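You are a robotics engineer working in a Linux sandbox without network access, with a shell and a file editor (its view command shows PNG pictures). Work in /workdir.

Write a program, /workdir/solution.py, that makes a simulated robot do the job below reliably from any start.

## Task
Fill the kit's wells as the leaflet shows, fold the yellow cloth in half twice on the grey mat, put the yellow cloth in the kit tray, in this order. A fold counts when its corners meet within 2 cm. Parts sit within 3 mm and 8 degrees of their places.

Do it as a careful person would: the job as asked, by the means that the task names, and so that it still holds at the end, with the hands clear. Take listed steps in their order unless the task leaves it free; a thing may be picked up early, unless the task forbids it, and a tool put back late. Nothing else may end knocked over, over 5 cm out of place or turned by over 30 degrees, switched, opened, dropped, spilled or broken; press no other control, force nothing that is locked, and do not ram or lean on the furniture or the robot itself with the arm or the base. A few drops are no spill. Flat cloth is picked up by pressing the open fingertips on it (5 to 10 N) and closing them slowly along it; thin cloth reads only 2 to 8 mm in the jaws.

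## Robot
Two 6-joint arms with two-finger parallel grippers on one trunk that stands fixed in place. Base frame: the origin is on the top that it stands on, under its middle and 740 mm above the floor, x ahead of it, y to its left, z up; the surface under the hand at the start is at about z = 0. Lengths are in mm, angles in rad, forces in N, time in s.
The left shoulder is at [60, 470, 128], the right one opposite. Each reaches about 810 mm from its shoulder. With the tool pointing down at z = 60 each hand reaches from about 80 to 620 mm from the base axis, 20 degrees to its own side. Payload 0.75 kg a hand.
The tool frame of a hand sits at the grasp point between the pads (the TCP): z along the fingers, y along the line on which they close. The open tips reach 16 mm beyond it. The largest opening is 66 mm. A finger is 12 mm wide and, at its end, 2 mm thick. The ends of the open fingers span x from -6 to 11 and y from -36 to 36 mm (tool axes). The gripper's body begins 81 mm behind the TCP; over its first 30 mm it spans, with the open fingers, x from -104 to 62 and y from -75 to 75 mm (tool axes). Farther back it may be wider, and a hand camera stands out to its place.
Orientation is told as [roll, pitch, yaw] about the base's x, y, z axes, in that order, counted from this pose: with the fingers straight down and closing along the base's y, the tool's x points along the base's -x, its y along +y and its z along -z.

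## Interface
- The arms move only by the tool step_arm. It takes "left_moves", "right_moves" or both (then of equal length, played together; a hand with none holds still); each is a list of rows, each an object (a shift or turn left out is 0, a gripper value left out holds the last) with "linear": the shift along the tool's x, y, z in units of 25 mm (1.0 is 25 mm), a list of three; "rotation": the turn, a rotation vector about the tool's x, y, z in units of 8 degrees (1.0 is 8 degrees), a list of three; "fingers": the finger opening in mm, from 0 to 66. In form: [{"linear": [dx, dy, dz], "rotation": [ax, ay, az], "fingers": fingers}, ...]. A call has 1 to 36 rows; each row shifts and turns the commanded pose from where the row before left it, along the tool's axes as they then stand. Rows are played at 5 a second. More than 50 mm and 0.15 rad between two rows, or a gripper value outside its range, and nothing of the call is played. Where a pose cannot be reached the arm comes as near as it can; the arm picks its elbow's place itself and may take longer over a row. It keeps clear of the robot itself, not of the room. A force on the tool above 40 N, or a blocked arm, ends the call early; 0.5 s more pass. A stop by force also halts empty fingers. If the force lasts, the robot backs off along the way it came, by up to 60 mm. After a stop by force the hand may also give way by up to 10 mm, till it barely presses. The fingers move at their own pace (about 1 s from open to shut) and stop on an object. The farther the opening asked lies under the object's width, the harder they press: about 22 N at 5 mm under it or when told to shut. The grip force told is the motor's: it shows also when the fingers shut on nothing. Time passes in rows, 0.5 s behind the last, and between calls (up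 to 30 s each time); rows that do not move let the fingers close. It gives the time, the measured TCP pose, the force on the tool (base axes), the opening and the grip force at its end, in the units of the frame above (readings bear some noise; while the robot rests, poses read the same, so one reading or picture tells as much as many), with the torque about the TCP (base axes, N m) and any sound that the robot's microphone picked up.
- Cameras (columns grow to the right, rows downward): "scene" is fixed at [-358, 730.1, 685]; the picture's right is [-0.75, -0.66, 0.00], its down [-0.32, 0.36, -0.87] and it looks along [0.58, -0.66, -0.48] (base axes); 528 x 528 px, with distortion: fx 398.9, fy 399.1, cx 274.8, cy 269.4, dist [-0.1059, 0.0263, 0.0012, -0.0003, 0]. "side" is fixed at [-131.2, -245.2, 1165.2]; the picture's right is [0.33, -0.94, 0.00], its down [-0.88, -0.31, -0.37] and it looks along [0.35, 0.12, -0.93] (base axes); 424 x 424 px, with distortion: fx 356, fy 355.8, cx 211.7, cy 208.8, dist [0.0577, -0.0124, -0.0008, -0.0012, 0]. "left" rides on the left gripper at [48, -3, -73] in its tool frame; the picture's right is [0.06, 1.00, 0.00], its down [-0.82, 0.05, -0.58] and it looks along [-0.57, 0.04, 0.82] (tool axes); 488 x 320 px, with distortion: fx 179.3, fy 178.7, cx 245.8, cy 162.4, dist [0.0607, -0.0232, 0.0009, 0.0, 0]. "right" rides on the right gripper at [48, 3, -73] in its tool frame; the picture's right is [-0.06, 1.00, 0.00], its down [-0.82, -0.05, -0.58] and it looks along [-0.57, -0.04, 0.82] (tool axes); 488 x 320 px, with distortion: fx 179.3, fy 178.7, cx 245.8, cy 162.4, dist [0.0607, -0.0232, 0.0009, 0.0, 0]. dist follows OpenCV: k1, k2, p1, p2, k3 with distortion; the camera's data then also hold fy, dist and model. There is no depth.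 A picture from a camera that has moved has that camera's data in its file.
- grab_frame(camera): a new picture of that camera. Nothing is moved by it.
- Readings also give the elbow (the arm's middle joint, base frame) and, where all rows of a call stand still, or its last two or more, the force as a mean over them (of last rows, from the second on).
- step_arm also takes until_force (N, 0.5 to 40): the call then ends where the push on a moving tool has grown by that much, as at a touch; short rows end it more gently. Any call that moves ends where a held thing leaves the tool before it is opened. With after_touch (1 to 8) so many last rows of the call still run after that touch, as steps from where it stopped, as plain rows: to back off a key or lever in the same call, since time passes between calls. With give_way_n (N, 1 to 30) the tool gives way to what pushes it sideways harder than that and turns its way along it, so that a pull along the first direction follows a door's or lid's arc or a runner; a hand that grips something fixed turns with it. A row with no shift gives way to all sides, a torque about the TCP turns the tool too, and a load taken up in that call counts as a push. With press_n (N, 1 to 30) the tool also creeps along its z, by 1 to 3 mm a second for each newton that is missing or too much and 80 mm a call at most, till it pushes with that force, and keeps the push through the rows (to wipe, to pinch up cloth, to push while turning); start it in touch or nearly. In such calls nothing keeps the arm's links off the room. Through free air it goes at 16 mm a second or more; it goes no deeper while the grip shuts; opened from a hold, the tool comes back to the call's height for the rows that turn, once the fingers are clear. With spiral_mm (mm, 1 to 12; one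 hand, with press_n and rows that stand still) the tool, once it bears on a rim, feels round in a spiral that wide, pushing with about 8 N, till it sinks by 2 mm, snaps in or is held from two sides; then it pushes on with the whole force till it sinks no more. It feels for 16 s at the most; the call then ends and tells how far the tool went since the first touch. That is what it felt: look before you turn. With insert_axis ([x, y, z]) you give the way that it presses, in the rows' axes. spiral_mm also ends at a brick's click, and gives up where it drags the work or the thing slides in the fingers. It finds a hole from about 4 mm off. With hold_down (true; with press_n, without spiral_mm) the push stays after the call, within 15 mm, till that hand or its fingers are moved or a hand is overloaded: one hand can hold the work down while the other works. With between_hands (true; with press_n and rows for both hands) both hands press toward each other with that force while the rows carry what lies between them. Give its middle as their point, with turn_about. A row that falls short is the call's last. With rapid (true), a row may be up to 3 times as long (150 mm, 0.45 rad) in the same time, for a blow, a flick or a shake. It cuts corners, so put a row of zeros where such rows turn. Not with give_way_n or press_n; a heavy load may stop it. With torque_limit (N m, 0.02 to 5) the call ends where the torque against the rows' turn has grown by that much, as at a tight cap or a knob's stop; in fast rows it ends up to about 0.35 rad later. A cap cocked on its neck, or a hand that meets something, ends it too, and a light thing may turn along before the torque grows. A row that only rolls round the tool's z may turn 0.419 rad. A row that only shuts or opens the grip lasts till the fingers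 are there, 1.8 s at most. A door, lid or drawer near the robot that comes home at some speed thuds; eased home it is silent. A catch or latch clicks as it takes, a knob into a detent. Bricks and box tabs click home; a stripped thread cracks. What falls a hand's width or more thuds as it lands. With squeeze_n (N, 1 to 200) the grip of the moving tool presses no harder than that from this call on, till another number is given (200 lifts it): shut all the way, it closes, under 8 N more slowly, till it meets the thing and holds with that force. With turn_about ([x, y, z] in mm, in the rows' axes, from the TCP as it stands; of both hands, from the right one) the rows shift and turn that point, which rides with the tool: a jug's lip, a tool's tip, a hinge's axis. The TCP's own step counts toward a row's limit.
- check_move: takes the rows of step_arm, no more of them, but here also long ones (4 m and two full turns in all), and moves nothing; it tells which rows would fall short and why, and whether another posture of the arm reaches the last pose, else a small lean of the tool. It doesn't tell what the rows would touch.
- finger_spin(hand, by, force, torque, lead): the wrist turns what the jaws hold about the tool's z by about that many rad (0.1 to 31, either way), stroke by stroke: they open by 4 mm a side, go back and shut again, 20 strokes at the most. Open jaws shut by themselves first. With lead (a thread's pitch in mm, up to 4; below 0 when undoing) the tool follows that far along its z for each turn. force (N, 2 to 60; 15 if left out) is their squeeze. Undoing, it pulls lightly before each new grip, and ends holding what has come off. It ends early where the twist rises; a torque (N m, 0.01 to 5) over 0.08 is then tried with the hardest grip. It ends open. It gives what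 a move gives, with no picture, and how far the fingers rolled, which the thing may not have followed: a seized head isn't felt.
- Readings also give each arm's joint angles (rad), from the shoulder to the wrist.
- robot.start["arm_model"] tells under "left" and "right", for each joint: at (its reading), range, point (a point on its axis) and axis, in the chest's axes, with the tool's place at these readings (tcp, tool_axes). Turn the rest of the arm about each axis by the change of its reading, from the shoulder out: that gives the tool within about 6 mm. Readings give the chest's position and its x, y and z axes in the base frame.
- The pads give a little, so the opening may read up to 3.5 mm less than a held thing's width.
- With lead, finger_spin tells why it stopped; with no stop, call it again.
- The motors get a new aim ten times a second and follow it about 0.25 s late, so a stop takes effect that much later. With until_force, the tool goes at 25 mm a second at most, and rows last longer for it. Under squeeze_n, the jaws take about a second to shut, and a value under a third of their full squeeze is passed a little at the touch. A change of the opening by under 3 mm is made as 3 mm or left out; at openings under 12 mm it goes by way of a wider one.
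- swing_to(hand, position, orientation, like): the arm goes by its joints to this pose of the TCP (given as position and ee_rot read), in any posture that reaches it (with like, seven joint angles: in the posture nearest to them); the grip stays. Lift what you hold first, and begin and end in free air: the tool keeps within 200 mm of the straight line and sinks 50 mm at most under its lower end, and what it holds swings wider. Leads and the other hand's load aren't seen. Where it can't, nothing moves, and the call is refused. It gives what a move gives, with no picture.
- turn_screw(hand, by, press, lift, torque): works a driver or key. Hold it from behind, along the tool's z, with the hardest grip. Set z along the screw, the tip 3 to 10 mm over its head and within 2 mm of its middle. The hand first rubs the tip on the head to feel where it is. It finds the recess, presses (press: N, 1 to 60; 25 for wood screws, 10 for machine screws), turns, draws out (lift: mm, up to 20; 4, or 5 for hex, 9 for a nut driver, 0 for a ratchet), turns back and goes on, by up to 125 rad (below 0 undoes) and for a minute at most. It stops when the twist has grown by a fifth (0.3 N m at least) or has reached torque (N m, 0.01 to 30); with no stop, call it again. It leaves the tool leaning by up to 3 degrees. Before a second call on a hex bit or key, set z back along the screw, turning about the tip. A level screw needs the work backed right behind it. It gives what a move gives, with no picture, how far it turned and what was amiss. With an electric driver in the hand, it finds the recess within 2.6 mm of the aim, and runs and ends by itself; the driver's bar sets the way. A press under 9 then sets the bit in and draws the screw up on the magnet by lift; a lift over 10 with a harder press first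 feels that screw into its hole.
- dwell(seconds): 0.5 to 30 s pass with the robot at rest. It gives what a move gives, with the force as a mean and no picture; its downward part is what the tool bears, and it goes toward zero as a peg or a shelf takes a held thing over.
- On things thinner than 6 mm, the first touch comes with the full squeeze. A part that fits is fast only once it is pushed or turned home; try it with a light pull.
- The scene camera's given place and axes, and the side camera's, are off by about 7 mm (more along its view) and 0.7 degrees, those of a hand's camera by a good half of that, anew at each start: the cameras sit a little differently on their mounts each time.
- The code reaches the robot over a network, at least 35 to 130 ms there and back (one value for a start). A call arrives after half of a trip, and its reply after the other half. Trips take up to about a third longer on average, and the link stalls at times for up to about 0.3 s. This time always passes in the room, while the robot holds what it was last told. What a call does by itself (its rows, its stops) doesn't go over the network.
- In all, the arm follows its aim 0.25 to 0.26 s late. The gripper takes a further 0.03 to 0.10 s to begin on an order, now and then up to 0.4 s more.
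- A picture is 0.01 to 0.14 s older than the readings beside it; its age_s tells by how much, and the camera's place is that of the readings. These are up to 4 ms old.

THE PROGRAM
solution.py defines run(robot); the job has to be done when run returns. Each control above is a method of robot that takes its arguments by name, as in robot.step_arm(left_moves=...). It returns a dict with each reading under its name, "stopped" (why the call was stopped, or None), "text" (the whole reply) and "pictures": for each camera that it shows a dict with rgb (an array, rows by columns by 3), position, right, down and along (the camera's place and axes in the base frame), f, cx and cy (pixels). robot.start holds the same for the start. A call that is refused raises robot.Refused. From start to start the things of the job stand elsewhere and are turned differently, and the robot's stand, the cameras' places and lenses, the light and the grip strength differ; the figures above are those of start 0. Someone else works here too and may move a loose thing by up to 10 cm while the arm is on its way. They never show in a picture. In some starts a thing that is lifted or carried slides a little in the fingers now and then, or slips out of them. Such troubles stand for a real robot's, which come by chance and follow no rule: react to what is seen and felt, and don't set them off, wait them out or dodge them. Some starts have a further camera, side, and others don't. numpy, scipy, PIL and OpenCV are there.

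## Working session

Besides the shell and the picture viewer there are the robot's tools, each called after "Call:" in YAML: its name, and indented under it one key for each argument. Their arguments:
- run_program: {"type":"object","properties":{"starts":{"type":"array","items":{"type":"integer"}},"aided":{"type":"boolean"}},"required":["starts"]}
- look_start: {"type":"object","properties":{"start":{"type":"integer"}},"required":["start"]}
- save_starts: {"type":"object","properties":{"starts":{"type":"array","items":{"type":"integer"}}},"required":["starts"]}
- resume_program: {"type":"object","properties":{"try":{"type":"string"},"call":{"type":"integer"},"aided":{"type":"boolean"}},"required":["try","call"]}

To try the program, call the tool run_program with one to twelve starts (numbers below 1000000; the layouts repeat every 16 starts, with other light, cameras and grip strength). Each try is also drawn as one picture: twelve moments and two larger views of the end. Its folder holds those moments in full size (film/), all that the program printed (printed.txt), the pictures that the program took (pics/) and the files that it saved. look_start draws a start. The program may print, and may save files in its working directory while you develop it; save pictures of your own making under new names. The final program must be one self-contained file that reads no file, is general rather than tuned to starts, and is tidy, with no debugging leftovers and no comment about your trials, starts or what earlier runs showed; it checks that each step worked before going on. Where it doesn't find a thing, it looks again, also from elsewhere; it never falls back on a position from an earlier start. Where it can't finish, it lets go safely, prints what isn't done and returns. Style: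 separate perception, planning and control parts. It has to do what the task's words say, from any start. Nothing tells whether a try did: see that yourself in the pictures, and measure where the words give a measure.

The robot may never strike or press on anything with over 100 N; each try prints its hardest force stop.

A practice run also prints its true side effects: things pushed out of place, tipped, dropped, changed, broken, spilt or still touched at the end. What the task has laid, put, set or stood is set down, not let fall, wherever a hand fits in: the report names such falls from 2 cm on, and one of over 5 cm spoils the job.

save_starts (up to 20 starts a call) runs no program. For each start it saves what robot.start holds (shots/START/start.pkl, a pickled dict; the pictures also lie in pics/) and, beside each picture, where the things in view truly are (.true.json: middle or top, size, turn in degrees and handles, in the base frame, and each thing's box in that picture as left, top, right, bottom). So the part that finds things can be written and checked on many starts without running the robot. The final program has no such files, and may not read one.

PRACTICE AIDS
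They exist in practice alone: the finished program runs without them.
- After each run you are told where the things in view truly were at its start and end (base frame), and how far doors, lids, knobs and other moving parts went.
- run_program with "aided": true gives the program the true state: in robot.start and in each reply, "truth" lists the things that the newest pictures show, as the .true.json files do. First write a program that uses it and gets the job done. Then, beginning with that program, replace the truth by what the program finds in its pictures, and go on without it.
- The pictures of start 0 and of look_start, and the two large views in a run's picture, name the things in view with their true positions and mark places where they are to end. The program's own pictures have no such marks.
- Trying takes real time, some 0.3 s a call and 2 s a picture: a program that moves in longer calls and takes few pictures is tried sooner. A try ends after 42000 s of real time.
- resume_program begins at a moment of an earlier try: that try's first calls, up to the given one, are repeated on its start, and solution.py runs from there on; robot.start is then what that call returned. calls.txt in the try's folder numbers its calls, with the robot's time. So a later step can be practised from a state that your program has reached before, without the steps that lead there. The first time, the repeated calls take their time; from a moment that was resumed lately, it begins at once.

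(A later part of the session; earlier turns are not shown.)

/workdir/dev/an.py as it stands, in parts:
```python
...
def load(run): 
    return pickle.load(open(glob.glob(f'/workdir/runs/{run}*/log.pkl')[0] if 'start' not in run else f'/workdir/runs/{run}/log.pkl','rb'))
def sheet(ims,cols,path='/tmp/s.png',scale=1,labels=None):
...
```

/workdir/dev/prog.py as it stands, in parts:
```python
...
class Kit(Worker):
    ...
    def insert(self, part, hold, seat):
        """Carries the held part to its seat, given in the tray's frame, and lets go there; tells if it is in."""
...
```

Call:
run_program:
  starts: [32,33,34,35,36,37,38,39,40,41,42,43]
  aided: true

```text
start 32: the program ran to its end; ended at 402 s after 285 calls; force stops 0; side effects: none; picture: runs/019_start32/film.png
truly, at the start (base frame, mm): swab tube middle [387.0, -113.0, 42.0], turned -172.0 degrees; air blower middle [360.0, -43.0, 49.0], turned 151.0 degrees; dust brush middle [282.0, -16.0, 35.0], turned 162.0 degrees; spray bottle middle [383.0, -176.0, 51.0], turned 110.0 degrees; putty jar middle [234.0, -447.0, 23.0], turned 171.0 degrees; yellow cloth middle [123.0, 81.0, 19.0], its own corners [[64.0, 159.0, 2.0], [108.0, 85.0, 1.0], [104.0, -70.0, 18.0], [218.0, 158.0, 1.0]], 34% lying open; grey mat top [272.0, -70.0, 0.0], turned -90.0 degrees; kit tray top [93.0, -220.0, 4.0], turned -90.0 degrees; leaflet middle [526.0, -70.0, 133.0], turned -90.0 degrees; kit tray middle [125.0, -220.0, 15.0], turned -90.0 degrees
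truly, at the end (base frame, mm): swab tube middle [387.0, -113.0, 42.0], turned -172.0 degrees; air blower middle [360.0, -43.0, 49.0], turned 151.0 degrees; dust brush middle [282.0, -16.0, 35.0], turned 162.0 degrees; spray bottle middle [383.0, -176.0, 51.0], turned 110.0 degrees; putty jar middle [234.0, -447.0, 23.0], turned 171.0 degrees; yellow cloth middle [204.0, 121.0, 2.0], its own corners [[27.0, 233.0, 1.0], [102.0, -46.0, 18.0], [379.0, 10.0, 5.0], [316.0, 295.0, 12.0]], 99% lying open; grey mat top [272.0, -70.0, 0.0], turned -90.0 degrees; kit tray top [93.0, -220.0, 4.0], turned -90.0 degrees; kit tray middle [125.0, -220.0, 15.0], turned -90.0 degrees; leaflet middle [526.0, -70.0, 133.0], turned -90.0 degrees; scrap tray middle [237.0, 685.0, 12.0], turned -90.0 degrees

start 33: the program ran to its end; ended at 394 s after 262 calls; force stops 0; side effects: none; picture: runs/019_start33/film.png
truly, at the start (base frame, mm): swab tube middle [222.0, -388.0, 42.0], turned 154.0 degrees; air blower middle [341.0, -320.0, 49.0], turned 7.0 degrees; dust brush middle [396.0, -107.0, 35.0], turned -61.0 degrees; spray bottle middle [252.0, -461.0, 51.0], turned 87.0 degrees; putty jar middle [422.0, -440.0, 23.0], turned -50.0 degrees; yellow cloth middle [159.0, 97.0, 20.0], its own corners [[88.0, 152.0, 15.0], [149.0, 95.0, 1.0], [111.0, 55.0, 19.0], [198.0, 194.0, 2.0]], 26% lying open; grey mat top [272.0, -70.0, 0.0], turned -90.0 degrees; kit tray top [93.0, -220.0, 4.0], turned -90.0 degrees; scrap tray middle [237.0, 685.0, 12.0], turned -90.0 degrees; leaflet middle [436.0, 860.0, 133.0], turned -90.0 degrees; new charging board middle [107.0, 700.0, 15.0], turned -90.0 degrees; parts board middle [107.0, 700.0, 7.0], turned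 -90.0 degrees
truly, at the end (base frame, mm): swab tube middle [222.0, -388.0, 42.0], turned 154.0 degrees; air blower middle [341.0, -320.0, 49.0], turned 7.0 degrees; dust brush middle [396.0, -107.0, 35.0], turned -61.0 degrees; spray bottle middle [252.0, -461.0, 51.0], turned 87.0 degrees; putty jar middle [422.0, -440.0, 23.0], turned -50.0 degrees; yellow cloth middle [263.0, 143.0, 4.0], its own corners [[64.0, 172.0, 1.0], [247.0, -45.0, 14.0], [345.0, 82.0, 8.0], [290.0, 343.0, 12.0]], 86% lying open; grey mat top [272.0, -70.0, 0.0], turned -90.0 degrees; kit tray top [93.0, -220.0, 4.0], turned -90.0 degrees; leaflet middle [526.0, -70.0, 133.0], turned -90.0 degrees; kit tray middle [125.0, -220.0, 15.0], turned -90.0 degrees

start 34: the program ran to its end; ended at 381 s after 234 calls; force stops 0; side effects: none; picture: runs/019_start34/film.png
truly, at the start (base frame, mm): swab tube middle [318.0, -190.0, 42.0], turned 9.0 degrees; air blower middle [322.0, -406.0, 49.0], turned 173.0 degrees; dust brush middle [314.0, -60.0, 35.0], turned -148.0 degrees; spray bottle middle [508.0, -360.0, 51.0], turned 13.0 degrees; putty jar middle [343.0, -321.0, 23.0], turned -48.0 degrees; yellow cloth middle [225.0, 87.0, 22.0], its own corners [[141.0, 137.0, 5.0], [207.0, 84.0, 1.0], [187.0, 32.0, 9.0], [271.0, 189.0, 1.0]], 26% lying open; grey mat top [272.0, -70.0, 0.0], turned -90.0 degrees; kit tray top [93.0, -220.0, 4.0], turned -90.0 degrees; scrap tray middle [237.0, 685.0, 12.0], turned -90.0 degrees; kit tray middle [125.0, -220.0, 15.0], turned -90.0 degrees; leaflet middle [436.0, 860.0, 133.0], turned -90.0 degrees; new charging board middle [107.0, 700.0, 15.0], turned -90.0 degrees; parts board middle [107.0, 700.0,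 7.0], turned -90.0 degrees
truly, at the end (base frame, mm): swab tube middle [318.0, -190.0, 42.0], turned 9.0 degrees; air blower middle [322.0, -406.0, 49.0], turned 173.0 degrees; dust brush middle [314.0, -60.0, 35.0], turned -148.0 degrees; spray bottle middle [508.0, -360.0, 51.0], turned 13.0 degrees; putty jar middle [343.0, -321.0, 23.0], turned -48.0 degrees; yellow cloth middle [188.0, 193.0, 4.0], its own corners [[108.0, 372.0, 13.0], [13.0, 104.0, 14.0], [157.0, 113.0, 7.0], [369.0, 262.0, 1.0]], 85% lying open; grey mat top [272.0, -70.0, 0.0], turned -90.0 degrees; kit tray top [93.0, -220.0, 4.0], turned -90.0 degrees; kit tray middle [125.0, -220.0, 15.0], turned -90.0 degrees; new charging board middle [107.0, 700.0, 15.0], turned -90.0 degrees; parts board middle [107.0, 700.0, 7.0], turned -90.0 degrees; scrap tray middle [237.0, 685.0, 12.0], turned -90.0 degrees; leaflet middle [494.0, 34.0, 133.0], turned -93.0 degrees

start 35: the program ran to its end; ended at 399 s after 266 calls; force stops 0; side effects: none; picture: runs/019_start35/film.png
truly, at the start (base frame, mm): swab tube middle [306.0, 11.0, 42.0], turned -102.0 degrees; air blower middle [336.0, -263.0, 49.0], turned 91.0 degrees; dust brush middle [398.0, -360.0, 35.0], turned -177.0 degrees; spray bottle middle [311.0, -344.0, 51.0], turned -143.0 degrees; putty jar middle [416.0, -433.0, 23.0], turned -75.0 degrees; yellow cloth middle [233.0, 100.0, 22.0], its own corners [[152.0, 150.0, 5.0], [220.0, 94.0, 1.0], [197.0, 60.0, 22.0], [280.0, 206.0, 1.0]], 24% lying open; grey mat top [272.0, -70.0, 0.0], turned -90.0 degrees; kit tray top [93.0, -220.0, 4.0], turned -90.0 degrees; kit tray middle [125.0, -220.0, 15.0], turned -90.0 degrees; scrap tray middle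 [237.0, 685.0, 12.0], turned -90.0 degrees; leaflet middle [527.0, -95.0, 133.0], turned -91.0 degrees; leaflet middle [436.0, 860.0, 133.0], turned -90.0 degrees; new charging board middle [107.0, 700.0, 15.0], turned -90.0 degrees; parts board middle [107.0, 700.0, 7.0], turned -90.0 degrees
truly, at the end (base frame, mm): swab tube middle [306.0, 11.0, 42.0], turned -102.0 degrees; air blower middle [336.0, -263.0, 49.0], turned 91.0 degrees; dust brush middle [398.0, -360.0, 35.0], turned -177.0 degrees; spray bottle middle [311.0, -344.0, 51.0], turned -143.0 degrees; putty jar middle [416.0, -433.0, 23.0], turned -75.0 degrees; yellow cloth middle [216.0, 134.0, 3.0], its own corners [[193.0, 336.0, 9.0], [34.0, 114.0, 17.0], [236.0, -73.0, 2.0], [416.0, 150.0, 7.0]], 93% lying open; grey mat top [272.0, -70.0, 0.0], turned -90.0 degrees; kit tray top [93.0, -220.0, 4.0], turned -90.0 degrees; kit tray middle [125.0, -220.0, 15.0], turned -90.0 degrees; leaflet middle [527.0, -95.0, 133.0], turned -91.0 degrees

start 36: the program ran to its end; ended at 399 s after 248 calls; force stops 0; side effects: none; picture: runs/019_start36/film.png
truly, at the start (base frame, mm): swab tube middle [264.0, -8.0, 42.0], turned 162.0 degrees; air blower middle [323.0, -110.0, 49.0], turned -92.0 degrees; dust brush middle [325.0, -4.0, 35.0], turned -9.0 degrees; spray bottle middle [334.0, -186.0, 51.0], turned 121.0 degrees; putty jar middle [325.0, -302.0, 23.0], turned 23.0 degrees; yellow cloth middle [151.0, 102.0, 20.0], its own corners [[68.0, 150.0, 6.0], [132.0, 86.0, 1.0], [170.0, -30.0, 27.0], [228.0, 200.0, 1.0]], 31% lying open; grey mat top [272.0, -70.0, 0.0], turned -90.0 degrees; kit tray top [93.0, -220.0, 4.0], turned -90.0 degrees; leaflet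 middle [500.0, -136.0, 133.0], turned -92.0 degrees; kit tray middle [125.0, -220.0, 15.0], turned -90.0 degrees
truly, at the end (base frame, mm): swab tube middle [264.0, -8.0, 42.0], turned 162.0 degrees; air blower middle [323.0, -110.0, 49.0], turned -92.0 degrees; dust brush middle [325.0, -4.0, 35.0], turned -9.0 degrees; spray bottle middle [334.0, -186.0, 51.0], turned 121.0 degrees; putty jar middle [325.0, -302.0, 23.0], turned 23.0 degrees; yellow cloth middle [196.0, 222.0, 2.0], its own corners [[-6.0, 270.0, 8.0], [155.0, 32.0, 19.0], [397.0, 179.0, 6.0], [246.0, 412.0, 15.0]], 99% lying open; grey mat top [272.0, -70.0, 0.0], turned -90.0 degrees; kit tray top [93.0, -220.0, 4.0], turned -90.0 degrees; kit tray middle [125.0, -220.0, 15.0], turned -90.0 degrees; leaflet middle [500.0, -136.0, 133.0], turned -92.0 degrees

start 37: the program ran to its end; ended at 389 s after 262 calls; force stops 0; side effects: none; picture: runs/019_start37/film.png
truly, at the start (base frame, mm): swab tube middle [354.0, -346.0, 42.0], turned 5.0 degrees; air blower middle [310.0, -440.0, 49.0], turned -113.0 degrees; dust brush middle [347.0, -68.0, 35.0], turned -154.0 degrees; spray bottle middle [374.0, -245.0, 51.0], turned -150.0 degrees; putty jar middle [298.0, -242.0, 23.0], turned -179.0 degrees; yellow cloth middle [220.0, 62.0, 23.0], its own corners [[167.0, 145.0, 7.0], [204.0, 58.0, 1.0], [152.0, 38.0, 1.0], [315.0, 104.0, 1.0]], 23% lying open; grey mat top [272.0, -70.0, 0.0], turned -90.0 degrees; kit tray top [93.0, -220.0, 4.0], turned -90.0 degrees; scrap tray middle [237.0, 685.0, 12.0], turned -90.0 degrees; kit tray middle [125.0, -220.0, 15.0], turned -90.0 degrees; leaflet middle [436.0, 860.0, 133.0], turned -90.0 degrees; parts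 board middle [107.0, 700.0, 7.0], turned -90.0 degrees; leaflet middle [524.0, -128.0, 133.0], turned -93.0 degrees
truly, at the end (base frame, mm): swab tube middle [354.0, -346.0, 42.0], turned 5.0 degrees; air blower middle [310.0, -440.0, 49.0], turned -113.0 degrees; dust brush middle [347.0, -68.0, 35.0], turned -154.0 degrees; spray bottle middle [374.0, -245.0, 51.0], turned -150.0 degrees; putty jar middle [298.0, -242.0, 23.0], turned -179.0 degrees; yellow cloth middle [293.0, 71.0, 5.0], its own corners [[151.0, 205.0, 5.0], [174.0, -80.0, 22.0], [295.0, 28.0, 20.0], [428.0, 199.0, 1.0]], 82% lying open; grey mat top [272.0, -70.0, 0.0], turned -90.0 degrees; kit tray top [93.0, -220.0, 4.0], turned -90.0 degrees; kit tray middle [125.0, -220.0, 15.0], turned -90.0 degrees; leaflet middle [524.0, -128.0, 133.0], turned -93.0 degrees

start 38: the program ran to its end; ended at 397 s after 261 calls; force stops 0; side effects: kit cloth is still touched; picture: runs/019_start38/film.png
truly, at the start (base frame, mm): swab tube middle [247.0, -26.0, 42.0], turned 55.0 degrees; air blower middle [333.0, -232.0, 49.0], turned -8.0 degrees; dust brush middle [361.0, -5.0, 35.0], turned 151.0 degrees; spray bottle middle [268.0, -422.0, 51.0], turned -173.0 degrees; putty jar middle [376.0, -393.0, 23.0], turned -88.0 degrees; yellow cloth middle [208.0, 52.0, 21.0], its own corners [[151.0, 126.0, 6.0], [201.0, 50.0, 1.0], [159.0, 36.0, 39.0], [279.0, 141.0, 1.0]], 26% lying open; grey mat top [272.0, -70.0, 0.0], turned -90.0 degrees; kit tray top [93.0, -220.0, 4.0], turned -90.0 degrees; scrap tray middle [237.0, 685.0, 12.0], turned -90.0 degrees; kit tray middle [125.0, -220.0, 15.0], turned -90.0 degrees; leaflet middle [436.0, 860.0, 133.0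], turned -90.0 degrees; new charging board middle [107.0, 700.0, 15.0], turned -90.0 degrees; parts board middle [107.0, 700.0, 7.0], turned -90.0 degrees; leaflet middle [526.0, -70.0, 133.0], turned -90.0 degrees
truly, at the end (base frame, mm): swab tube middle [247.0, -26.0, 42.0], turned 55.0 degrees; air blower middle [333.0, -232.0, 49.0], turned -8.0 degrees; dust brush middle [361.0, -5.0, 35.0], turned 151.0 degrees; spray bottle middle [268.0, -422.0, 51.0], turned -173.0 degrees; putty jar middle [376.0, -393.0, 23.0], turned -88.0 degrees; yellow cloth middle [109.0, 191.0, 6.0], its own corners [[68.0, 367.0, 31.0], [4.0, 133.0, 3.0], [78.0, 178.0, 8.0], [300.0, 219.0, 1.0]], 73% lying open; grey mat top [272.0, -70.0, 0.0], turned -90.0 degrees; kit tray top [93.0, -220.0, 4.0], turned -90.0 degrees; kit tray middle [125.0, -220.0, 15.0], turned -90.0 degrees; new charging board middle [107.0, 700.0, 15.0], turned -90.0 degrees; parts board middle [107.0, 700.0, 7.0], turned -90.0 degrees; leaflet middle [526.0, -70.0, 133.0], turned -90.0 degrees; scrap tray middle [237.0, 685.0, 12.0], turned -90.0 degrees

start 39: the program ran to its end; ended at 384 s after 274 calls; force stops 0; side effects: none; picture: runs/019_start39/film.png
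truly, at the start (base frame, mm): swab tube middle [296.0, -68.0, 42.0], turned -47.0 degrees; air blower middle [362.0, -46.0, 49.0], turned -31.0 degrees; dust brush middle [352.0, -259.0, 35.0], turned -70.0 degrees; spray bottle middle [447.0, -370.0, 51.0], turned 78.0 degrees; putty jar middle [334.0, -174.0, 23.0], turned 36.0 degrees; yellow cloth middle [201.0, 108.0, 19.0], its own corners [[154.0, 202.0, 27.0], [191.0, 116.0, 1.0], [152.0, 33.0, 15.0], [283.0, 182.0, 1.0]], 31% lying open; grey mat top [272.0, -70.0, 0.0], turned -90.0 degrees; kit tray top [93.0, -220.0, 4.0], turned -90.0 degrees; leaflet middle [526.0, -93.0, 133.0], turned -90.0 degrees; kit tray middle [125.0, -220.0, 15.0], turned -90.0 degrees
truly, at the end (base frame, mm): swab tube middle [296.0, -68.0, 42.0], turned -47.0 degrees; air blower middle [362.0, -46.0, 49.0], turned -31.0 degrees; dust brush middle [352.0, -259.0, 35.0], turned -70.0 degrees; spray bottle middle [447.0, -370.0, 51.0], turned 78.0 degrees; putty jar middle [334.0, -174.0, 23.0], turned 36.0 degrees; yellow cloth middle [257.0, 212.0, 2.0], its own corners [[165.0, 397.0, 9.0], [78.0, 119.0, 10.0], [346.0, 27.0, 6.0], [435.0, 297.0, 1.0]], 99% lying open; grey mat top [272.0, -70.0, 0.0], turned -90.0 degrees; kit tray top [93.0, -220.0, 4.0], turned -90.0 degrees; kit tray middle [125.0, -220.0, 15.0], turned -90.0 degrees; leaflet middle [526.0, -93.0, 133.0], turned -90.0 degrees

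start 40: the program ran to its end; ended at 386 s after 268 calls; force stops 0; side effects: none; picture: runs/019_start40/film.png
truly, at the start (base frame, mm): swab tube middle [286.0, -36.0, 42.0], turned 13.0 degrees; air blower middle [366.0, -389.0, 49.0], turned -4.0 degrees; dust brush middle [224.0, -36.0, 35.0], turned 114.0 degrees; spray bottle middle [278.0, -337.0, 51.0], turned 105.0 degrees; putty jar middle [311.0, -190.0, 23.0], turned 74.0 degrees; yellow cloth middle [176.0, 66.0, 20.0], its own corners [[96.0, 117.0, 1.0], [166.0, 70.0, 1.0], [130.0, 17.0, 16.0], [233.0, 173.0, 1.0]], 26% lying open; grey mat top [222.0, -70.0, 0.0], turned -90.0 degrees; kit tray top [43.0, -220.0, 4.0], turned -90.0 degrees; leaflet middle [476.0, -70.0, 133.0], turned -90.0 degrees; kit tray middle [75.0, -220.0, 15.0], turned -90.0 degrees
truly, at the end (base frame, mm): swab tube middle [286.0, -36.0, 42.0], turned 13.0 degrees; air blower middle [366.0, -389.0, 49.0], turned -4.0 degrees; dust brush middle [224.0, -36.0, 35.0], turned 114.0 degrees; spray bottle middle [278.0, -337.0, 51.0], turned 105.0 degrees; putty jar middle [311.0, -190.0, 23.0], turned 74.0 degrees; yellow cloth middle [225.0, 198.0, 3.0], its own corners [[26.0, 202.0, 7.0], [235.0, -2.0, 10.0], [276.0, 138.0, 7.0], [237.0, 395.0, 3.0]], 86% lying open; grey mat top [222.0, -70.0, 0.0], turned -90.0 degrees; kit tray top [43.0, -220.0, 4.0], turned -90.0 degrees; kit tray middle [75.0, -220.0, 15.0], turned -90.0 degrees; leaflet middle [476.0, -70.0, 133.0], turned -90.0 degrees

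start 41: the program ran to its end; ended at 404 s after 288 calls; force stops 0; side effects: none; picture: runs/019_start41/film.png
truly, at the start (base frame, mm): swab tube middle [353.0, -131.0, 42.0], turned 37.0 degrees; air blower middle [362.0, -301.0, 49.0], turned -117.0 degrees; dust brush middle [324.0, -407.0, 35.0], turned 98.0 degrees; spray bottle middle [355.0, 51.0, 51.0], turned -41.0 degrees; putty jar middle [282.0, -474.0, 23.0], turned -63.0 degrees; yellow cloth middle [197.0, 106.0, 20.0], its own corners [[131.0, 180.0, 4.0], [184.0, 104.0, 1.0], [154.0, 90.0, 33.0], [279.0, 196.0, 1.0]], 25% lying open; grey mat top [272.0, -70.0, 0.0], turned -90.0 degrees; kit tray top [93.0, -220.0, 4.0], turned -90.0 degrees; leaflet middle [511.0, -96.0, 133.0], turned -92.0 degrees; kit tray middle [125.0, -220.0, 15.0], turned -90.0 degrees
truly, at the end (base frame, mm): swab tube middle [353.0, -131.0, 42.0], turned 37.0 degrees; air blower middle [362.0, -301.0, 49.0], turned -117.0 degrees; dust brush middle [324.0, -407.0, 35.0], turned 98.0 degrees; spray bottle middle [355.0, 51.0, 51.0], turned -41.0 degrees; putty jar middle [282.0, -474.0, 23.0], turned -63.0 degrees; yellow cloth middle [247.0, 106.0, 4.0], its own corners [[140.0, 283.0, 2.0], [80.0, 5.0, 8.0], [355.0, -70.0, 11.0], [412.0, 192.0, 14.0]], 88% lying open; grey mat top [272.0, -70.0, 0.0], turned -90.0 degrees; kit tray top [93.0, -220.0, 4.0], turned -90.0 degrees; leaflet middle [511.0, -96.0, 133.0], turned -92.0 degrees; kit tray middle [125.0, -220.0, 15.0], turned -90.0 degrees; scrap tray middle [237.0, 685.0, 12.0], turned -90.0 degrees; parts board middle [107.0, 700.0, 7.0], turned -90.0 degrees

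start 42: the program ran to its end; ended at 390 s after 255 calls; force stops 0; side effects: none; picture: runs/019_start42/film.png
truly, at the start (base frame, mm): swab tube middle [300.0, -216.0, 42.0], turned 75.0 degrees; air blower middle [318.0, -405.0, 49.0], turned -74.0 degrees; dust brush middle [353.0, -128.0, 35.0], turned -60.0 degrees; spray bottle middle [329.0, -300.0, 51.0], turned -113.0 degrees; putty jar middle [378.0, -214.0, 23.0], turned -69.0 degrees; yellow cloth middle [139.0, 89.0, 23.0], its own corners [[79.0, 157.0, 14.0], [120.0, 85.0, 1.0], [68.0, 62.0, 7.0], [245.0, 115.0, 1.0]], 23% lying open; grey mat top [272.0, -70.0, 0.0], turned -90.0 degrees; kit tray top [93.0, -220.0, 4.0], turned -90.0 degrees; leaflet middle [533.0, -81.0, 133.0], turned -90.0 degrees; kit tray middle [125.0, -220.0, 15.0], turned -90.0 degrees
truly, at the end (base frame, mm): swab tube middle [300.0, -216.0, 42.0], turned 75.0 degrees; air blower middle [318.0, -405.0, 49.0], turned -74.0 degrees; dust brush middle [353.0, -128.0, 35.0], turned -60.0 degrees; spray bottle middle [329.0, -300.0, 51.0], turned -113.0 degrees; putty jar middle [378.0, -214.0, 23.0], turned -69.0 degrees; yellow cloth middle [261.0, 232.0, 3.0], its own corners [[200.0, 425.0, 1.0], [73.0, 164.0, 8.0], [252.0, 82.0, 6.0], [445.0, 287.0, 13.0]], 89% lying open; grey mat top [272.0, -70.0, 0.0], turned -90.0 degrees; kit tray top [93.0, -220.0, 4.0], turned -90.0 degrees; kit tray middle [125.0, -220.0, 15.0], turned -90.0 degrees; leaflet middle [533.0, -81.0, 133.0], turned -90.0 degrees

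start 43: the program ran to its end; ended at 400 s after 277 calls; force stops 2, the hardest at 47 N; side effects: none; picture: runs/019_start43/film.png
truly, at the start (base frame, mm): swab tube middle [303.0, -67.0, 42.0], turned -129.0 degrees; air blower middle [231.0, -413.0, 49.0], turned 85.0 degrees; dust brush middle [389.0, -97.0, 35.0], turned -158.0 degrees; spray bottle middle [405.0, -331.0, 51.0], turned 56.0 degrees; putty jar middle [335.0, -170.0, 23.0], turned 34.0 degrees; yellow cloth middle [151.0, 38.0, 21.0], its own corners [[81.0, 98.0, 5.0], [137.0, 35.0, 1.0], [122.0, 3.0, 45.0], [184.0, 134.0, 1.0]], 23% lying open; grey mat top [272.0, -70.0, 0.0], turned -90.0 degrees; kit tray top [93.0, -220.0, 4.0], turned -90.0 degrees; scrap tray middle [237.0, 685.0, 12.0], turned -90.0 degrees; kit tray middle [125.0, -220.0, 15.0], turned -90.0 degrees; leaflet middle [526.0, -70.0, 133.0], turned -90.0 degrees; leaflet middle [436.0, 860.0, 133.0], turned -90.0 degrees
truly, at the end (base frame, mm): swab tube middle [303.0, -67.0, 42.0], turned -129.0 degrees; air blower middle [231.0, -413.0, 49.0], turned 85.0 degrees; dust brush middle [389.0, -97.0, 35.0], turned -158.0 degrees; spray bottle middle [405.0, -331.0, 51.0], turned 56.0 degrees; putty jar middle [335.0, -170.0, 23.0], turned 34.0 degrees; yellow cloth middle [262.0, 61.0, 7.0], its own corners [[129.0, 93.0, 12.0], [254.0, -94.0, 24.0], [329.0, 37.0, 6.0], [244.0, 245.0, 13.0]], 69% lying open; grey mat top [272.0, -70.0, 0.0], turned -90.0 degrees; kit tray top [93.0, -224.0, 4.0], turned -90.0 degrees; kit tray middle [125.0, -224.0, 15.0], turned -90.0 degrees; leaflet middle [526.0, -70.0, 133.0], turned -90.0 degrees
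```

```bash
cd /workdir; cat > dev/bench.py <<'E'
import sys; sys.path.insert(0,'/workdir/dev')
from an import *
def recs(n):
    R=[]
    for run in sorted(glob.glob(f'/workdir/runs/{n}_start*')):
        L=pickle.load(open(run+'/log.pkl','rb'))
        for b in L['keep']['bench']:
            b['run']=run.split('/')[-1]
            b['ims']={i:np.asarray(c['reply']['pictures'][c['kw']['camera']]['rgb']).astype(np.uint8) for i,c in enumerate(L['calls']) if b.get('i0',0)<=i<=b.get('i3',b.get('i1')) and c['name']=='grab_frame' and c['kw']['camera']!='scene'}
            R.append(b)
    return R
if __name__=='__main__':
    pickle.dump(recs(sys.argv[1]),open(f'/tmp/bench_{sys.argv[1]}.pkl','wb'))
E
python3 dev/bench.py 019; python3 - <<'E'
import sys; sys.path.insert(0,'/workdir/dev')
from an import *
R=pickle.load(open('/tmp/bench_019.pkl','rb')); Pn=[r for r in R if r['kind']=='pinch']
print(len(Pn),len(R)-len(Pn))
for v in 'ABCDEFGH':
    S=[r for r in Pn if r['v']==v]; print(v,sum(r['g1']>.7 for r in S),sum(r['g2']>.7 for r in S),len(S),'roll %.1f z0 %.1f z1 %.1f f0 %.1f f1 %.1f'%tuple(np.mean([r[k] for r in S]) for k in('roll','z0','z1','f0','f1')),sorted(r['g1'] for r in S))
for rel in range(4):
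    S=[r for r in Pn if r['rel']==rel and r['g2']>.7]; print('rel',rel,sum(r['good'] for r in S),len(S),'zl %.1f'%np.mean([r['zl'] for r in S]),sorted(int(r['after'][2]) for r in S))
for p in (-24,-12,0,12,24):
    S=[r for r in Pn if r['pitch']==p]; print(p,sum(r['g1']>.7 for r in S),len(S))
E
grep -h WIPE runs/019_*/log.txt | cut -d' ' -f3- | head -50
```

```text
60 112
A 2 2 4 roll 0.0 z0 3.0 z1 3.2 f0 11.9 f1 7.4 [0.0, 0.0, 1.9, 2.0]
B 11 11 13 roll 5.0 z0 2.8 z1 3.6 f0 11.3 f1 7.6 [0.0, 0.0, 1.3, 1.8, 1.8, 2.3, 2.5, 2.7, 5.3, 6.5, 6.8, 7.2, 7.9]
C 10 10 12 roll 8.8 z0 3.7 z1 3.1 f0 11.6 f1 9.3 [0.0, 0.0, 1.4, 1.4, 1.8, 1.8, 2.2, 2.2, 2.3, 3.1, 3.2, 6.3]
D 2 2 5 roll 14.9 z0 5.9 z1 3.6 f0 13.1 f1 5.8 [0.0, 0.0, 0.0, 1.6, 2.0]
E 10 8 11 roll 5.0 z0 3.0 z1 3.1 f0 17.5 f1 12.3 [0.4, 1.1, 1.5, 1.6, 1.6, 1.7, 3.8, 5.3, 5.4, 7.8, 8.6]
F 4 3 6 roll 5.0 z0 2.8 z1 3.2 f0 12.5 f1 7.0 [0.0, 0.0, 1.6, 1.9, 6.2, 7.9]
G 8 8 8 roll 4.0 z0 2.6 z1 2.8 f0 9.9 f1 6.7 [1.6, 2.0, 2.0, 2.0, 2.0, 2.1, 2.2, 2.5]
H 1 1 1 roll 5.1 z0 2.2 z1 1.8 f0 8.5 f1 5.8 [2.3]
rel 0 1 10 zl 12.1 [1, 2, 5, 6, 7, 7, 7, 8, 11, 16]
rel 1 3 14 zl 4.2 [1, 1, 1, 4, 5, 8, 9, 9, 10, 10, 13, 19, 20, 21]
rel 2 2 16 zl 8.2 [1, 1, 1, 1, 2, 2, 2, 4, 7, 8, 11, 14, 19, 24, 24, 25]
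rel 3 2 5 zl 4.0 [1, 3, 6, 8, 9]
-24 2 2
-12 4 7
0 30 36
12 11 14
24 1 1
WIPE 3 [214, 157, 2] 0.25 -> [241, 219, 1] 0.27 2.5
WIPE 3 [241, 219, 1] 0.27 -> [240, 229, 1] 0.84 4.3
WIPE 3 [265, 236, 9] 0.35 -> [273, 246, 8] 0.76 3.7
WIPE 3 [273, 246, 8] 0.76 -> [273, 246, 7] 0.82 4.5
WIPE 0 [59, 160, 6] 0.05 -> [4, 186, 3] 0.13 4.9
WIPE 0 [4, 186, 3] 0.13 -> [-51, 208, 2] 0.01 4.6
WIPE 3 [251, 196, 19] 0.0 -> [264, 207, 12] 0.76 3.5
WIPE 3 [264, 207, 12] 0.76 -> [264, 207, 13] None 5.1
WIPE 3 [404, 355, 15] 0.45 -> [406, 357, 12] 0.74 5.8
WIPE 3 [406, 357, 12] 0.74 -> [406, 357, 12] 0.79 4.8
WIPE 3 [312, 296, 12] 0.66 -> [312, 296, 11] 0.76 4.1
WIPE 3 [312, 296, 11] 0.76 -> [312, 296, 12] 0.78 6.7
WIPE 3 [197, 207, 13] 0.3 -> [187, 268, 10] 0.87 3.8
WIPE 3 [187, 268, 10] 0.87 -> [188, 268, 10] 0.6 1.7
WIPE 1 [150, 98, 1] 0.0 -> [116, 28, 2] None 6.5
WIPE 3 [342, 259, 15] 0.23 -> [346, 267, 9] 0.81 2.8
WIPE 3 [346, 267, 9] 0.81 -> [345, 268, 9] 0.8 4.8
WIPE 0 [103, 177, 19] 0.14 -> [98, 179, 18] 0.04 4.9
WIPE 0 [98, 179, 18] 0.04 -> [96, 180, 16] 0.01 4.8
WIPE 3 [221, 368, 14] 0.38 -> [221, 370, 13] 0.7 6.3
WIPE 3 [221, 370, 13] 0.7 -> [221, 371, 12] 0.69 4.5
WIPE 0 [92, 205, 5] 0.0 -> [41, 222, 1] None 4.2
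WIPE 1 [207, 81, 3] 0.01 -> [137, 19, 7] None 4.5
WIPE 3 [280, 251, 1] 0.46 -> [339, 285, 1] 0.04 5.8
WIPE 3 [339, 285, 1] 0.04 -> [399, 310, 1] 0.07 5.6
WIPE 3 [363, 292, 1] 0.44 -> [368, 295, 1] 0.17 6.2
WIPE 3 [368, 295, 1] 0.17 -> [368, 295, 1] 0.18 6.4
WIPE 0 [108, 255, 7] 0.63 -> [107, 256, 7] 0.72 3.8
WIPE 0 [107, 256, 7] 0.72 -> [107, 256, 7] 0.72 4.6
WIPE 3 [293, 191, 8] 0.88 -> [294, 197, 3] 0.93 3.6
WIPE 3 [291, 199, 8] 0.71 -> [308, 265, 16] 0.69 3.8
WIPE 3 [308, 265, 16] 0.69 -> [317, 291, 13] 0.68 5.1
WIPE 3 [291, 318, 11] 0.52 -> [355, 368, 14] 0.42 5.3
WIPE 3 [355, 368, 14] 0.42 -> [414, 423, 13] 0.26 4.2
WIPE 3 [363, 360, 15] 0.64 -> [365, 360, 7] 0.81 6.4
WIPE 3 [365, 360, 7] 0.81 -> [364, 360, 7] 0.85 6.8
WIPE 2 [335, 76, 9] 0.8 -> [336, 75, 7] 0.88 5.6
WIPE 2 [336, 75, 7] 0.88 -> [336, 74, 7] 0.91 3.8
WIPE 3 [210, 186, 23] 0.16 -> [234, 192, 9] 0.2 4.7
WIPE 3 [234, 192, 9] 0.2 -> [218, 272, 4] 0.36 4.8
WIPE 1 [147, 107, 5] 0.04 -> [111, 36, 1] 0.0 4.7
WIPE 3 [171, 202, 4] 0.5 -> [134, 286, 5] 0.27 6.1
WIPE 1 [105, 38, 7] 0.84 -> [137, -11, 8] 0.05 4.0
WIPE 1 [137, -11, 8] 0.05 -> [142, -62, 9] 0.01 4.7
WIPE 3 [225, 241, 16] 0.0 -> [185, 281, 8] 0.07 5.6
WIPE 3 [185, 281, 8] 0.07 -> [157, 335, 9] 0.02 6.4
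WIPE 3 [216, 359, 20] 0.02 -> [244, 414, 15] None 4.0
WIPE 3 [280, 138, 25] 0.61 -> [221, 175, 11] 0.41 4.6
WIPE 3 [221, 175, 11] 0.41 -> [267, 201, 19] 0.01 3.3
WIPE 1 [199, 77, 1] 0.23 -> [129, 52, 1] 0.23 5.6
```

```bash
cd /workdir; cat > /tmp/a.py <<'E'
import sys; sys.path.insert(0,'/workdir/dev')
from an import *
R=pickle.load(open('/tmp/bench_019.pkl','rb')); Pn=[r for r in R if r['kind']=='pinch' and r['film']]
ims=[];lab=[]
sel=[r for r in Pn if r['m0']>.7 and len([i for i in r['ims'] if i>=r['i1']])==6][:7]
for r in sel:
    ks=[i for i in r['ims'] if i>=r['i1']]
    for i in ks:
        im=r['ims'][i]; ims.append(im[45:175,165:335] if i!=ks[-1] else im[20:150,165:335]); lab.append(f"{r['run'][9:]} {r['v']} {r['g1']} R{r['rel']} z{r['after'][2]:.0f}")
sheet(ims,6,labels=lab,scale=1.5)
E
python3 /tmp/a.py
```

```text
(no output)
```

View /tmp/s.png

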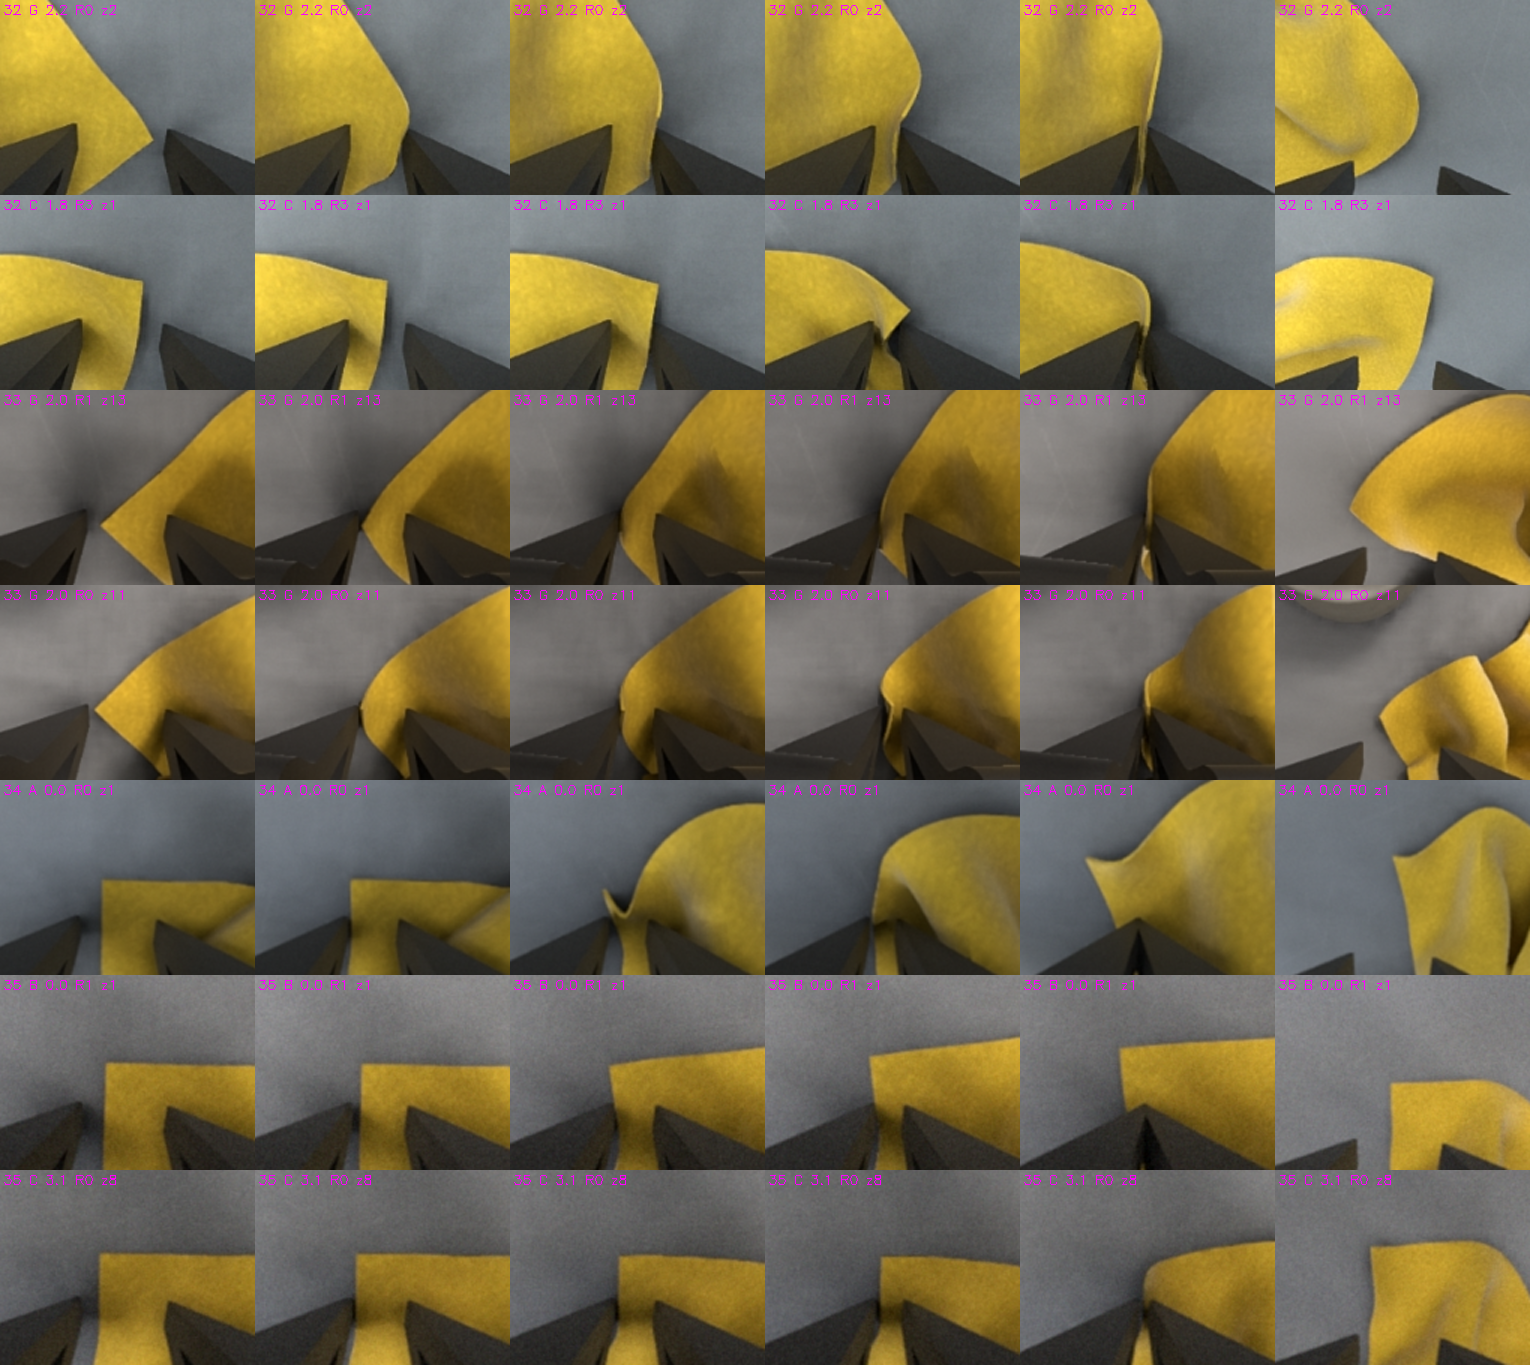

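```bash
cd /workdir; cat > /tmp/a.py <<'E'
import sys; sys.path.insert(0,'/workdir/dev')
from an import *
R=pickle.load(open('/tmp/bench_019.pkl','rb')); Pn=[r for r in R if r['kind']=='pinch']
ims=[];lab=[]
sel=sorted([r for r in Pn if r['g2']>.7 and r['before'][2]<3 and r['m0']>.7],key=lambda r:r['rel'])[:24]
for r in sel:
    for i in (r['i2'],r['i3']):
        im=r['ims'][i]; ims.append(im[45:175,180:320] if i!=r['i3'] else im[35:165,180:320]); lab.append(f"{r['run'][9:]} {r['v']} {r['g1']} R{r['rel']} z{r['mid'][2] if i==r['i2'] else r['after'][2]:.0f}")
sheet(ims,8,labels=lab,scale=1.4)
E
python3 /tmp/a.py
```

```text
(no output)
```

View /tmp/s.png

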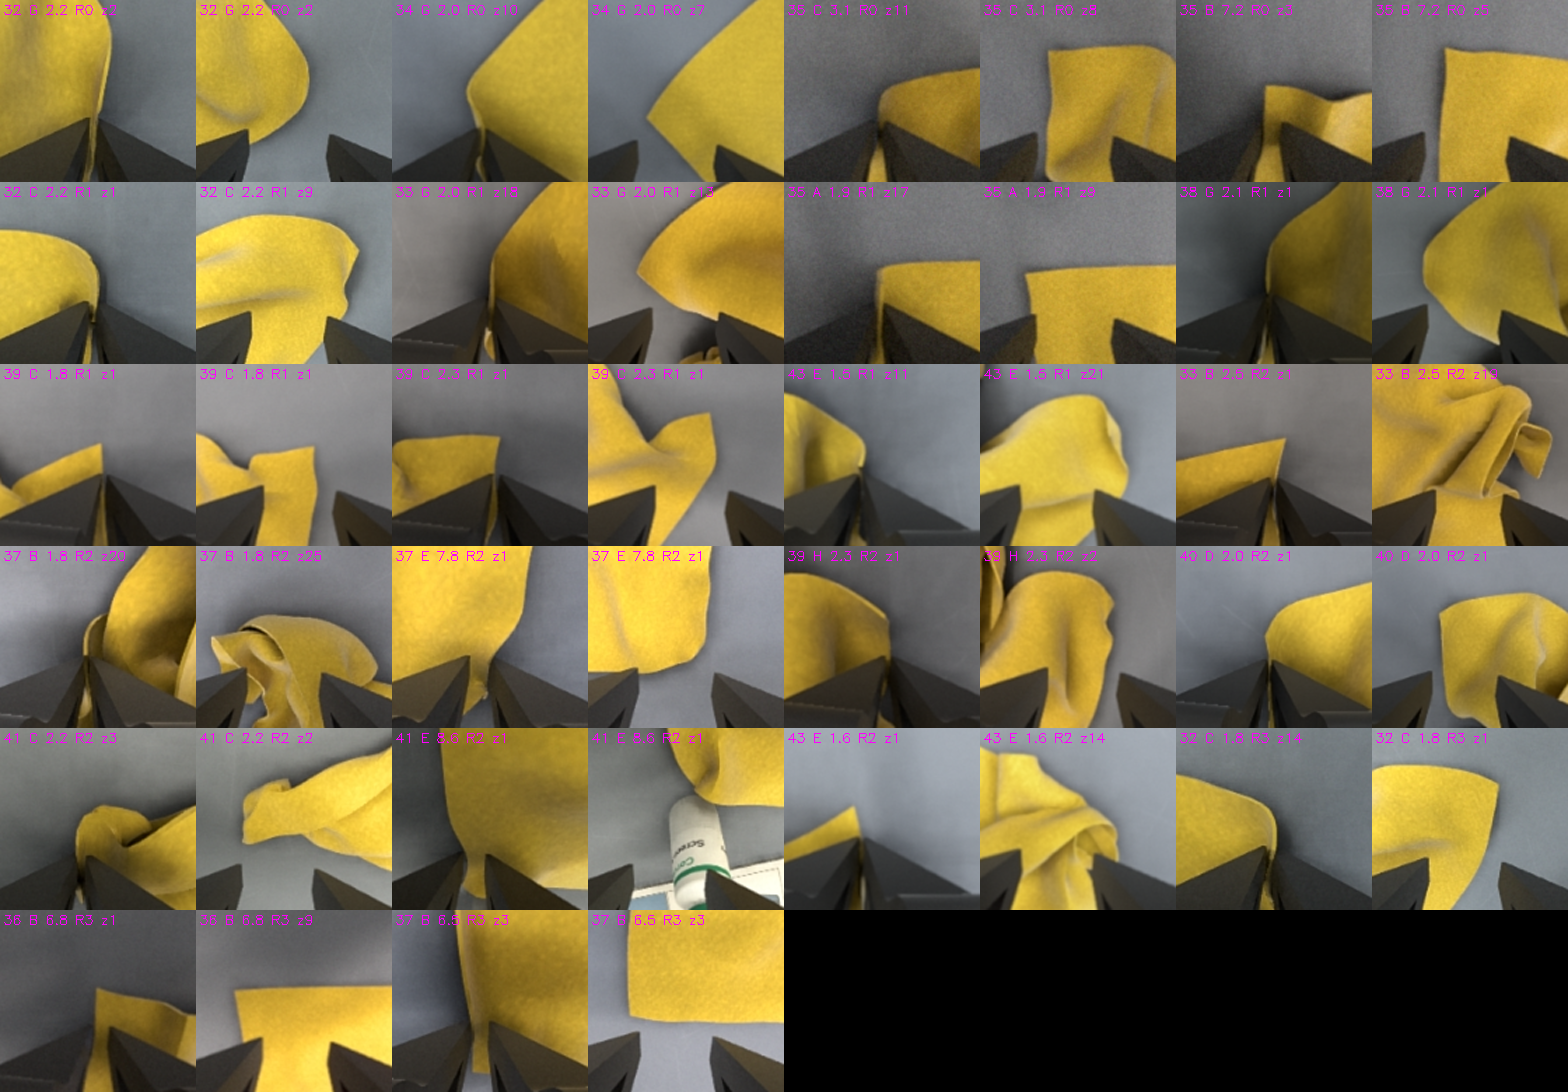

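```bash
cd /workdir; ls runs/012_start5; cat runs/012_start5/solution.py 2>/dev/null | head -70; cut -c1-170 runs/012_start5/log.txt | head -20; pip list 2>/dev/null | head -30
```

```text
calls.txt
film
film.png
log.pkl
log.txt
pics
printed.txt
prog_used.py
solution.py
import sys; sys.path.insert(0,'/workdir/dev')
from cl import *
def body(r):
    d,scene,views=setup(r); h=d.hands['left']; rng=np.random.default_rng(START); res=r.keep['res']=[]
    C=lambda: r.off(r.corners())
    mv=lambda p,gap=None,**k: d.move({'left':p},gaps=None if gap is None else {'left':gap},**k)
    d.move({'left':tool_pose([250,200,200],-90*DEG),'right':tool_pose([230,-300,220],60*DEG)})
    # name, closing angle from bisector, outer finger inside(+)/outside(-), lateral, gap
    V=[('diag',0,-5,0,40),('edge',45,-6,15,40),('across',90,0,35,50),('diagridge',0,10,0,50),('edge',45,-6,15,28),('edge',45,-6,15,56),('diag',0,-5,0,56),('edge',45,-18,15,40),('edgeridge',45,8,18,50),('diag',0,-5,0,28),('edge',45,-6,25,40),('diag',0,-18,0,46)]
    b=unit(np.r_[(r.truth['yellow cloth']['centre']-C()[3])[:2],0])
    for n in range(9):
        name,ang,outer,lat,gap=V[(START+5*n)%len(V)]; depth=rng.choice([3,6]); 
        c=C()[3]; mv(tool_pose(at_height(c+10*b,110),bearing(b)),66,rest=1); v=d.look('left'); c=C()[3]
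        lc=local_corner(v,c)
        if lc is None: r.say('no corner',c); break
        tip,b,span=lc; s=rng.choice([1,-1]); cl=rotation(s*ang*DEG*Z)@b
        centre=tip+lat*b if name=='across' else tip+(outer+gap/2)*cl+lat*(rotation(-s*90*DEG*Z)@cl)
        pose=pinch_pose(h.arm,scene,centre,cl,gap,prefer=bearing(b))
        if pose is None: r.say('no pose'); break
        mv(pose.shifted(25*Z),gap,speed=120); d.settle({'left':pose.shifted(25*Z)},tolerance=1.5,tries=2); f0=h.force
        mv(pose.shifted(-depth*Z),speed=40,rest=2); touch=pose.inverse()(h.pose(TIP))-TIP; f1=h.force-f0; d.look('left')
        g=list(np.arange(gap-4,0,-4))+[0,0]
        d.play({'left':[h.aim]*len(g)},{'left':g}); g1=h.gap; d.look('left'); P0=h.pose
        mv(pose.shifted(60*Z),speed=80,rest=1); d.look('left'); rel=h.pose.inverse()(C()[3])-TIP; g2=h.gap
        held=g2>0.6; after=None
        if held:
            target=at_height(pose.p-(100 if n==0 else 25)*b,pose.p[2]); target[:2]=np.clip(target[:2],[150,100],[350,350])
            p2=Pose(target,pose.R); mv([p2.shifted(30*Z),p2.shifted(2*Z)],speed=80,rest=1); g3=h.gap; P1=h.pose
            d.grip({'left':gap}); mv(p2.shifted(60*Z),speed=80,rest=1); d.look('left')
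            after=(C()[3]-P1(TIP))-(tip-pose(TIP))
            after=np.array([after@b,after@np.cross(Z,b),after[2]])
        r.say(name,gap,outer,lat,'d',depth,'span',round(span),'cz',round(c[2]),'touch',touch,'f',round(f1[2],1),'gaps',g1,g2,'rel',rel,'after',after)
        res.append(dict(name=name,gap=gap,outer=outer,lat=lat,depth=depth,span=span,cz=c[2],touch=touch,f=f1,g1=g1,g2=g2,rel=rel,after=after,call=r.n,start=START))
run=harnessed(body)
[27 23s] agreeing [343, 2268]
[27 23s] miss [343, 2268]
[41 54s] edge 56 -6 15 d 6 span 106 cz 1 touch [-0.7  0.5 -2.3] f 13.1 gaps 11.8 2.7 rel [0.7 0.  2.5] after [11.4  0.5 -3.5]
[56 80s] edge 40 -6 25 d 3 span 128 cz 1 touch [-0.4  0.4 -3.2] f 12.6 gaps 2.4 2.4 rel [11.5 26.1  9.4] after [-14.3  17.7   8.4]
[70 103s] diagridge 50 10 0 d 3 span 105 cz 13 touch [-1.8 -0.  -2.7] f 11.6 gaps 2.7 2.7 rel [-4.  13.6  4.7] after [-6.6  5.5 -9.3]
[83 123s] edgeridge 50 8 18 d 6 span 129 cz 8 touch [ 0.2  1.7 -3.1] f 13.4 gaps 2.7 2.6 rel [ 11.  -19.2 -11.9] after [ -3.  -10.8   5.8]
[98 146s] edge 40 -6 15 d 6 span 110 cz 17 touch [-1.   3.6 -2. ] f 20.6 gaps 1.9 1.8 rel [ 13.3  -3.6 -25.6] after [ 1.6 12.   0.8]
[111 165s] diag 56 -5 0 d 3 span 128 cz 20 touch [-1.1 -2.5 -2.1] f 11.2 gaps 3.0 3.0 rel [  5.1   3.2 -17. ] after [ -6.5  -0.1 -10.7]
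[124 185s] diag 46 -18 0 d 6 span 121 cz 14 touch [-3.  -1.2 -2.2] f 16.9 gaps 2.4 2.4 rel [ 10.7   3.3 -13.3] after [-11.4  -5.8  -2.8]
[137 207s] edge 28 -6 15 d 3 span 117 cz 14 touch [ 0.3  1.3 -2.2] f 18.0 gaps 2.6 1.9 rel [ 28.  -13.1  16.8] after [-22.    2.8   0.6]
[150 229s] diag 28 -5 0 d 3 span 105 cz 18 touch [-1.7 -1.  -2.3] f 18.5 gaps 2.1 1.9 rel [  0.9   1.8 -25.3] after [25.1 -5.  -4. ]
[150 229s] real 1159
```

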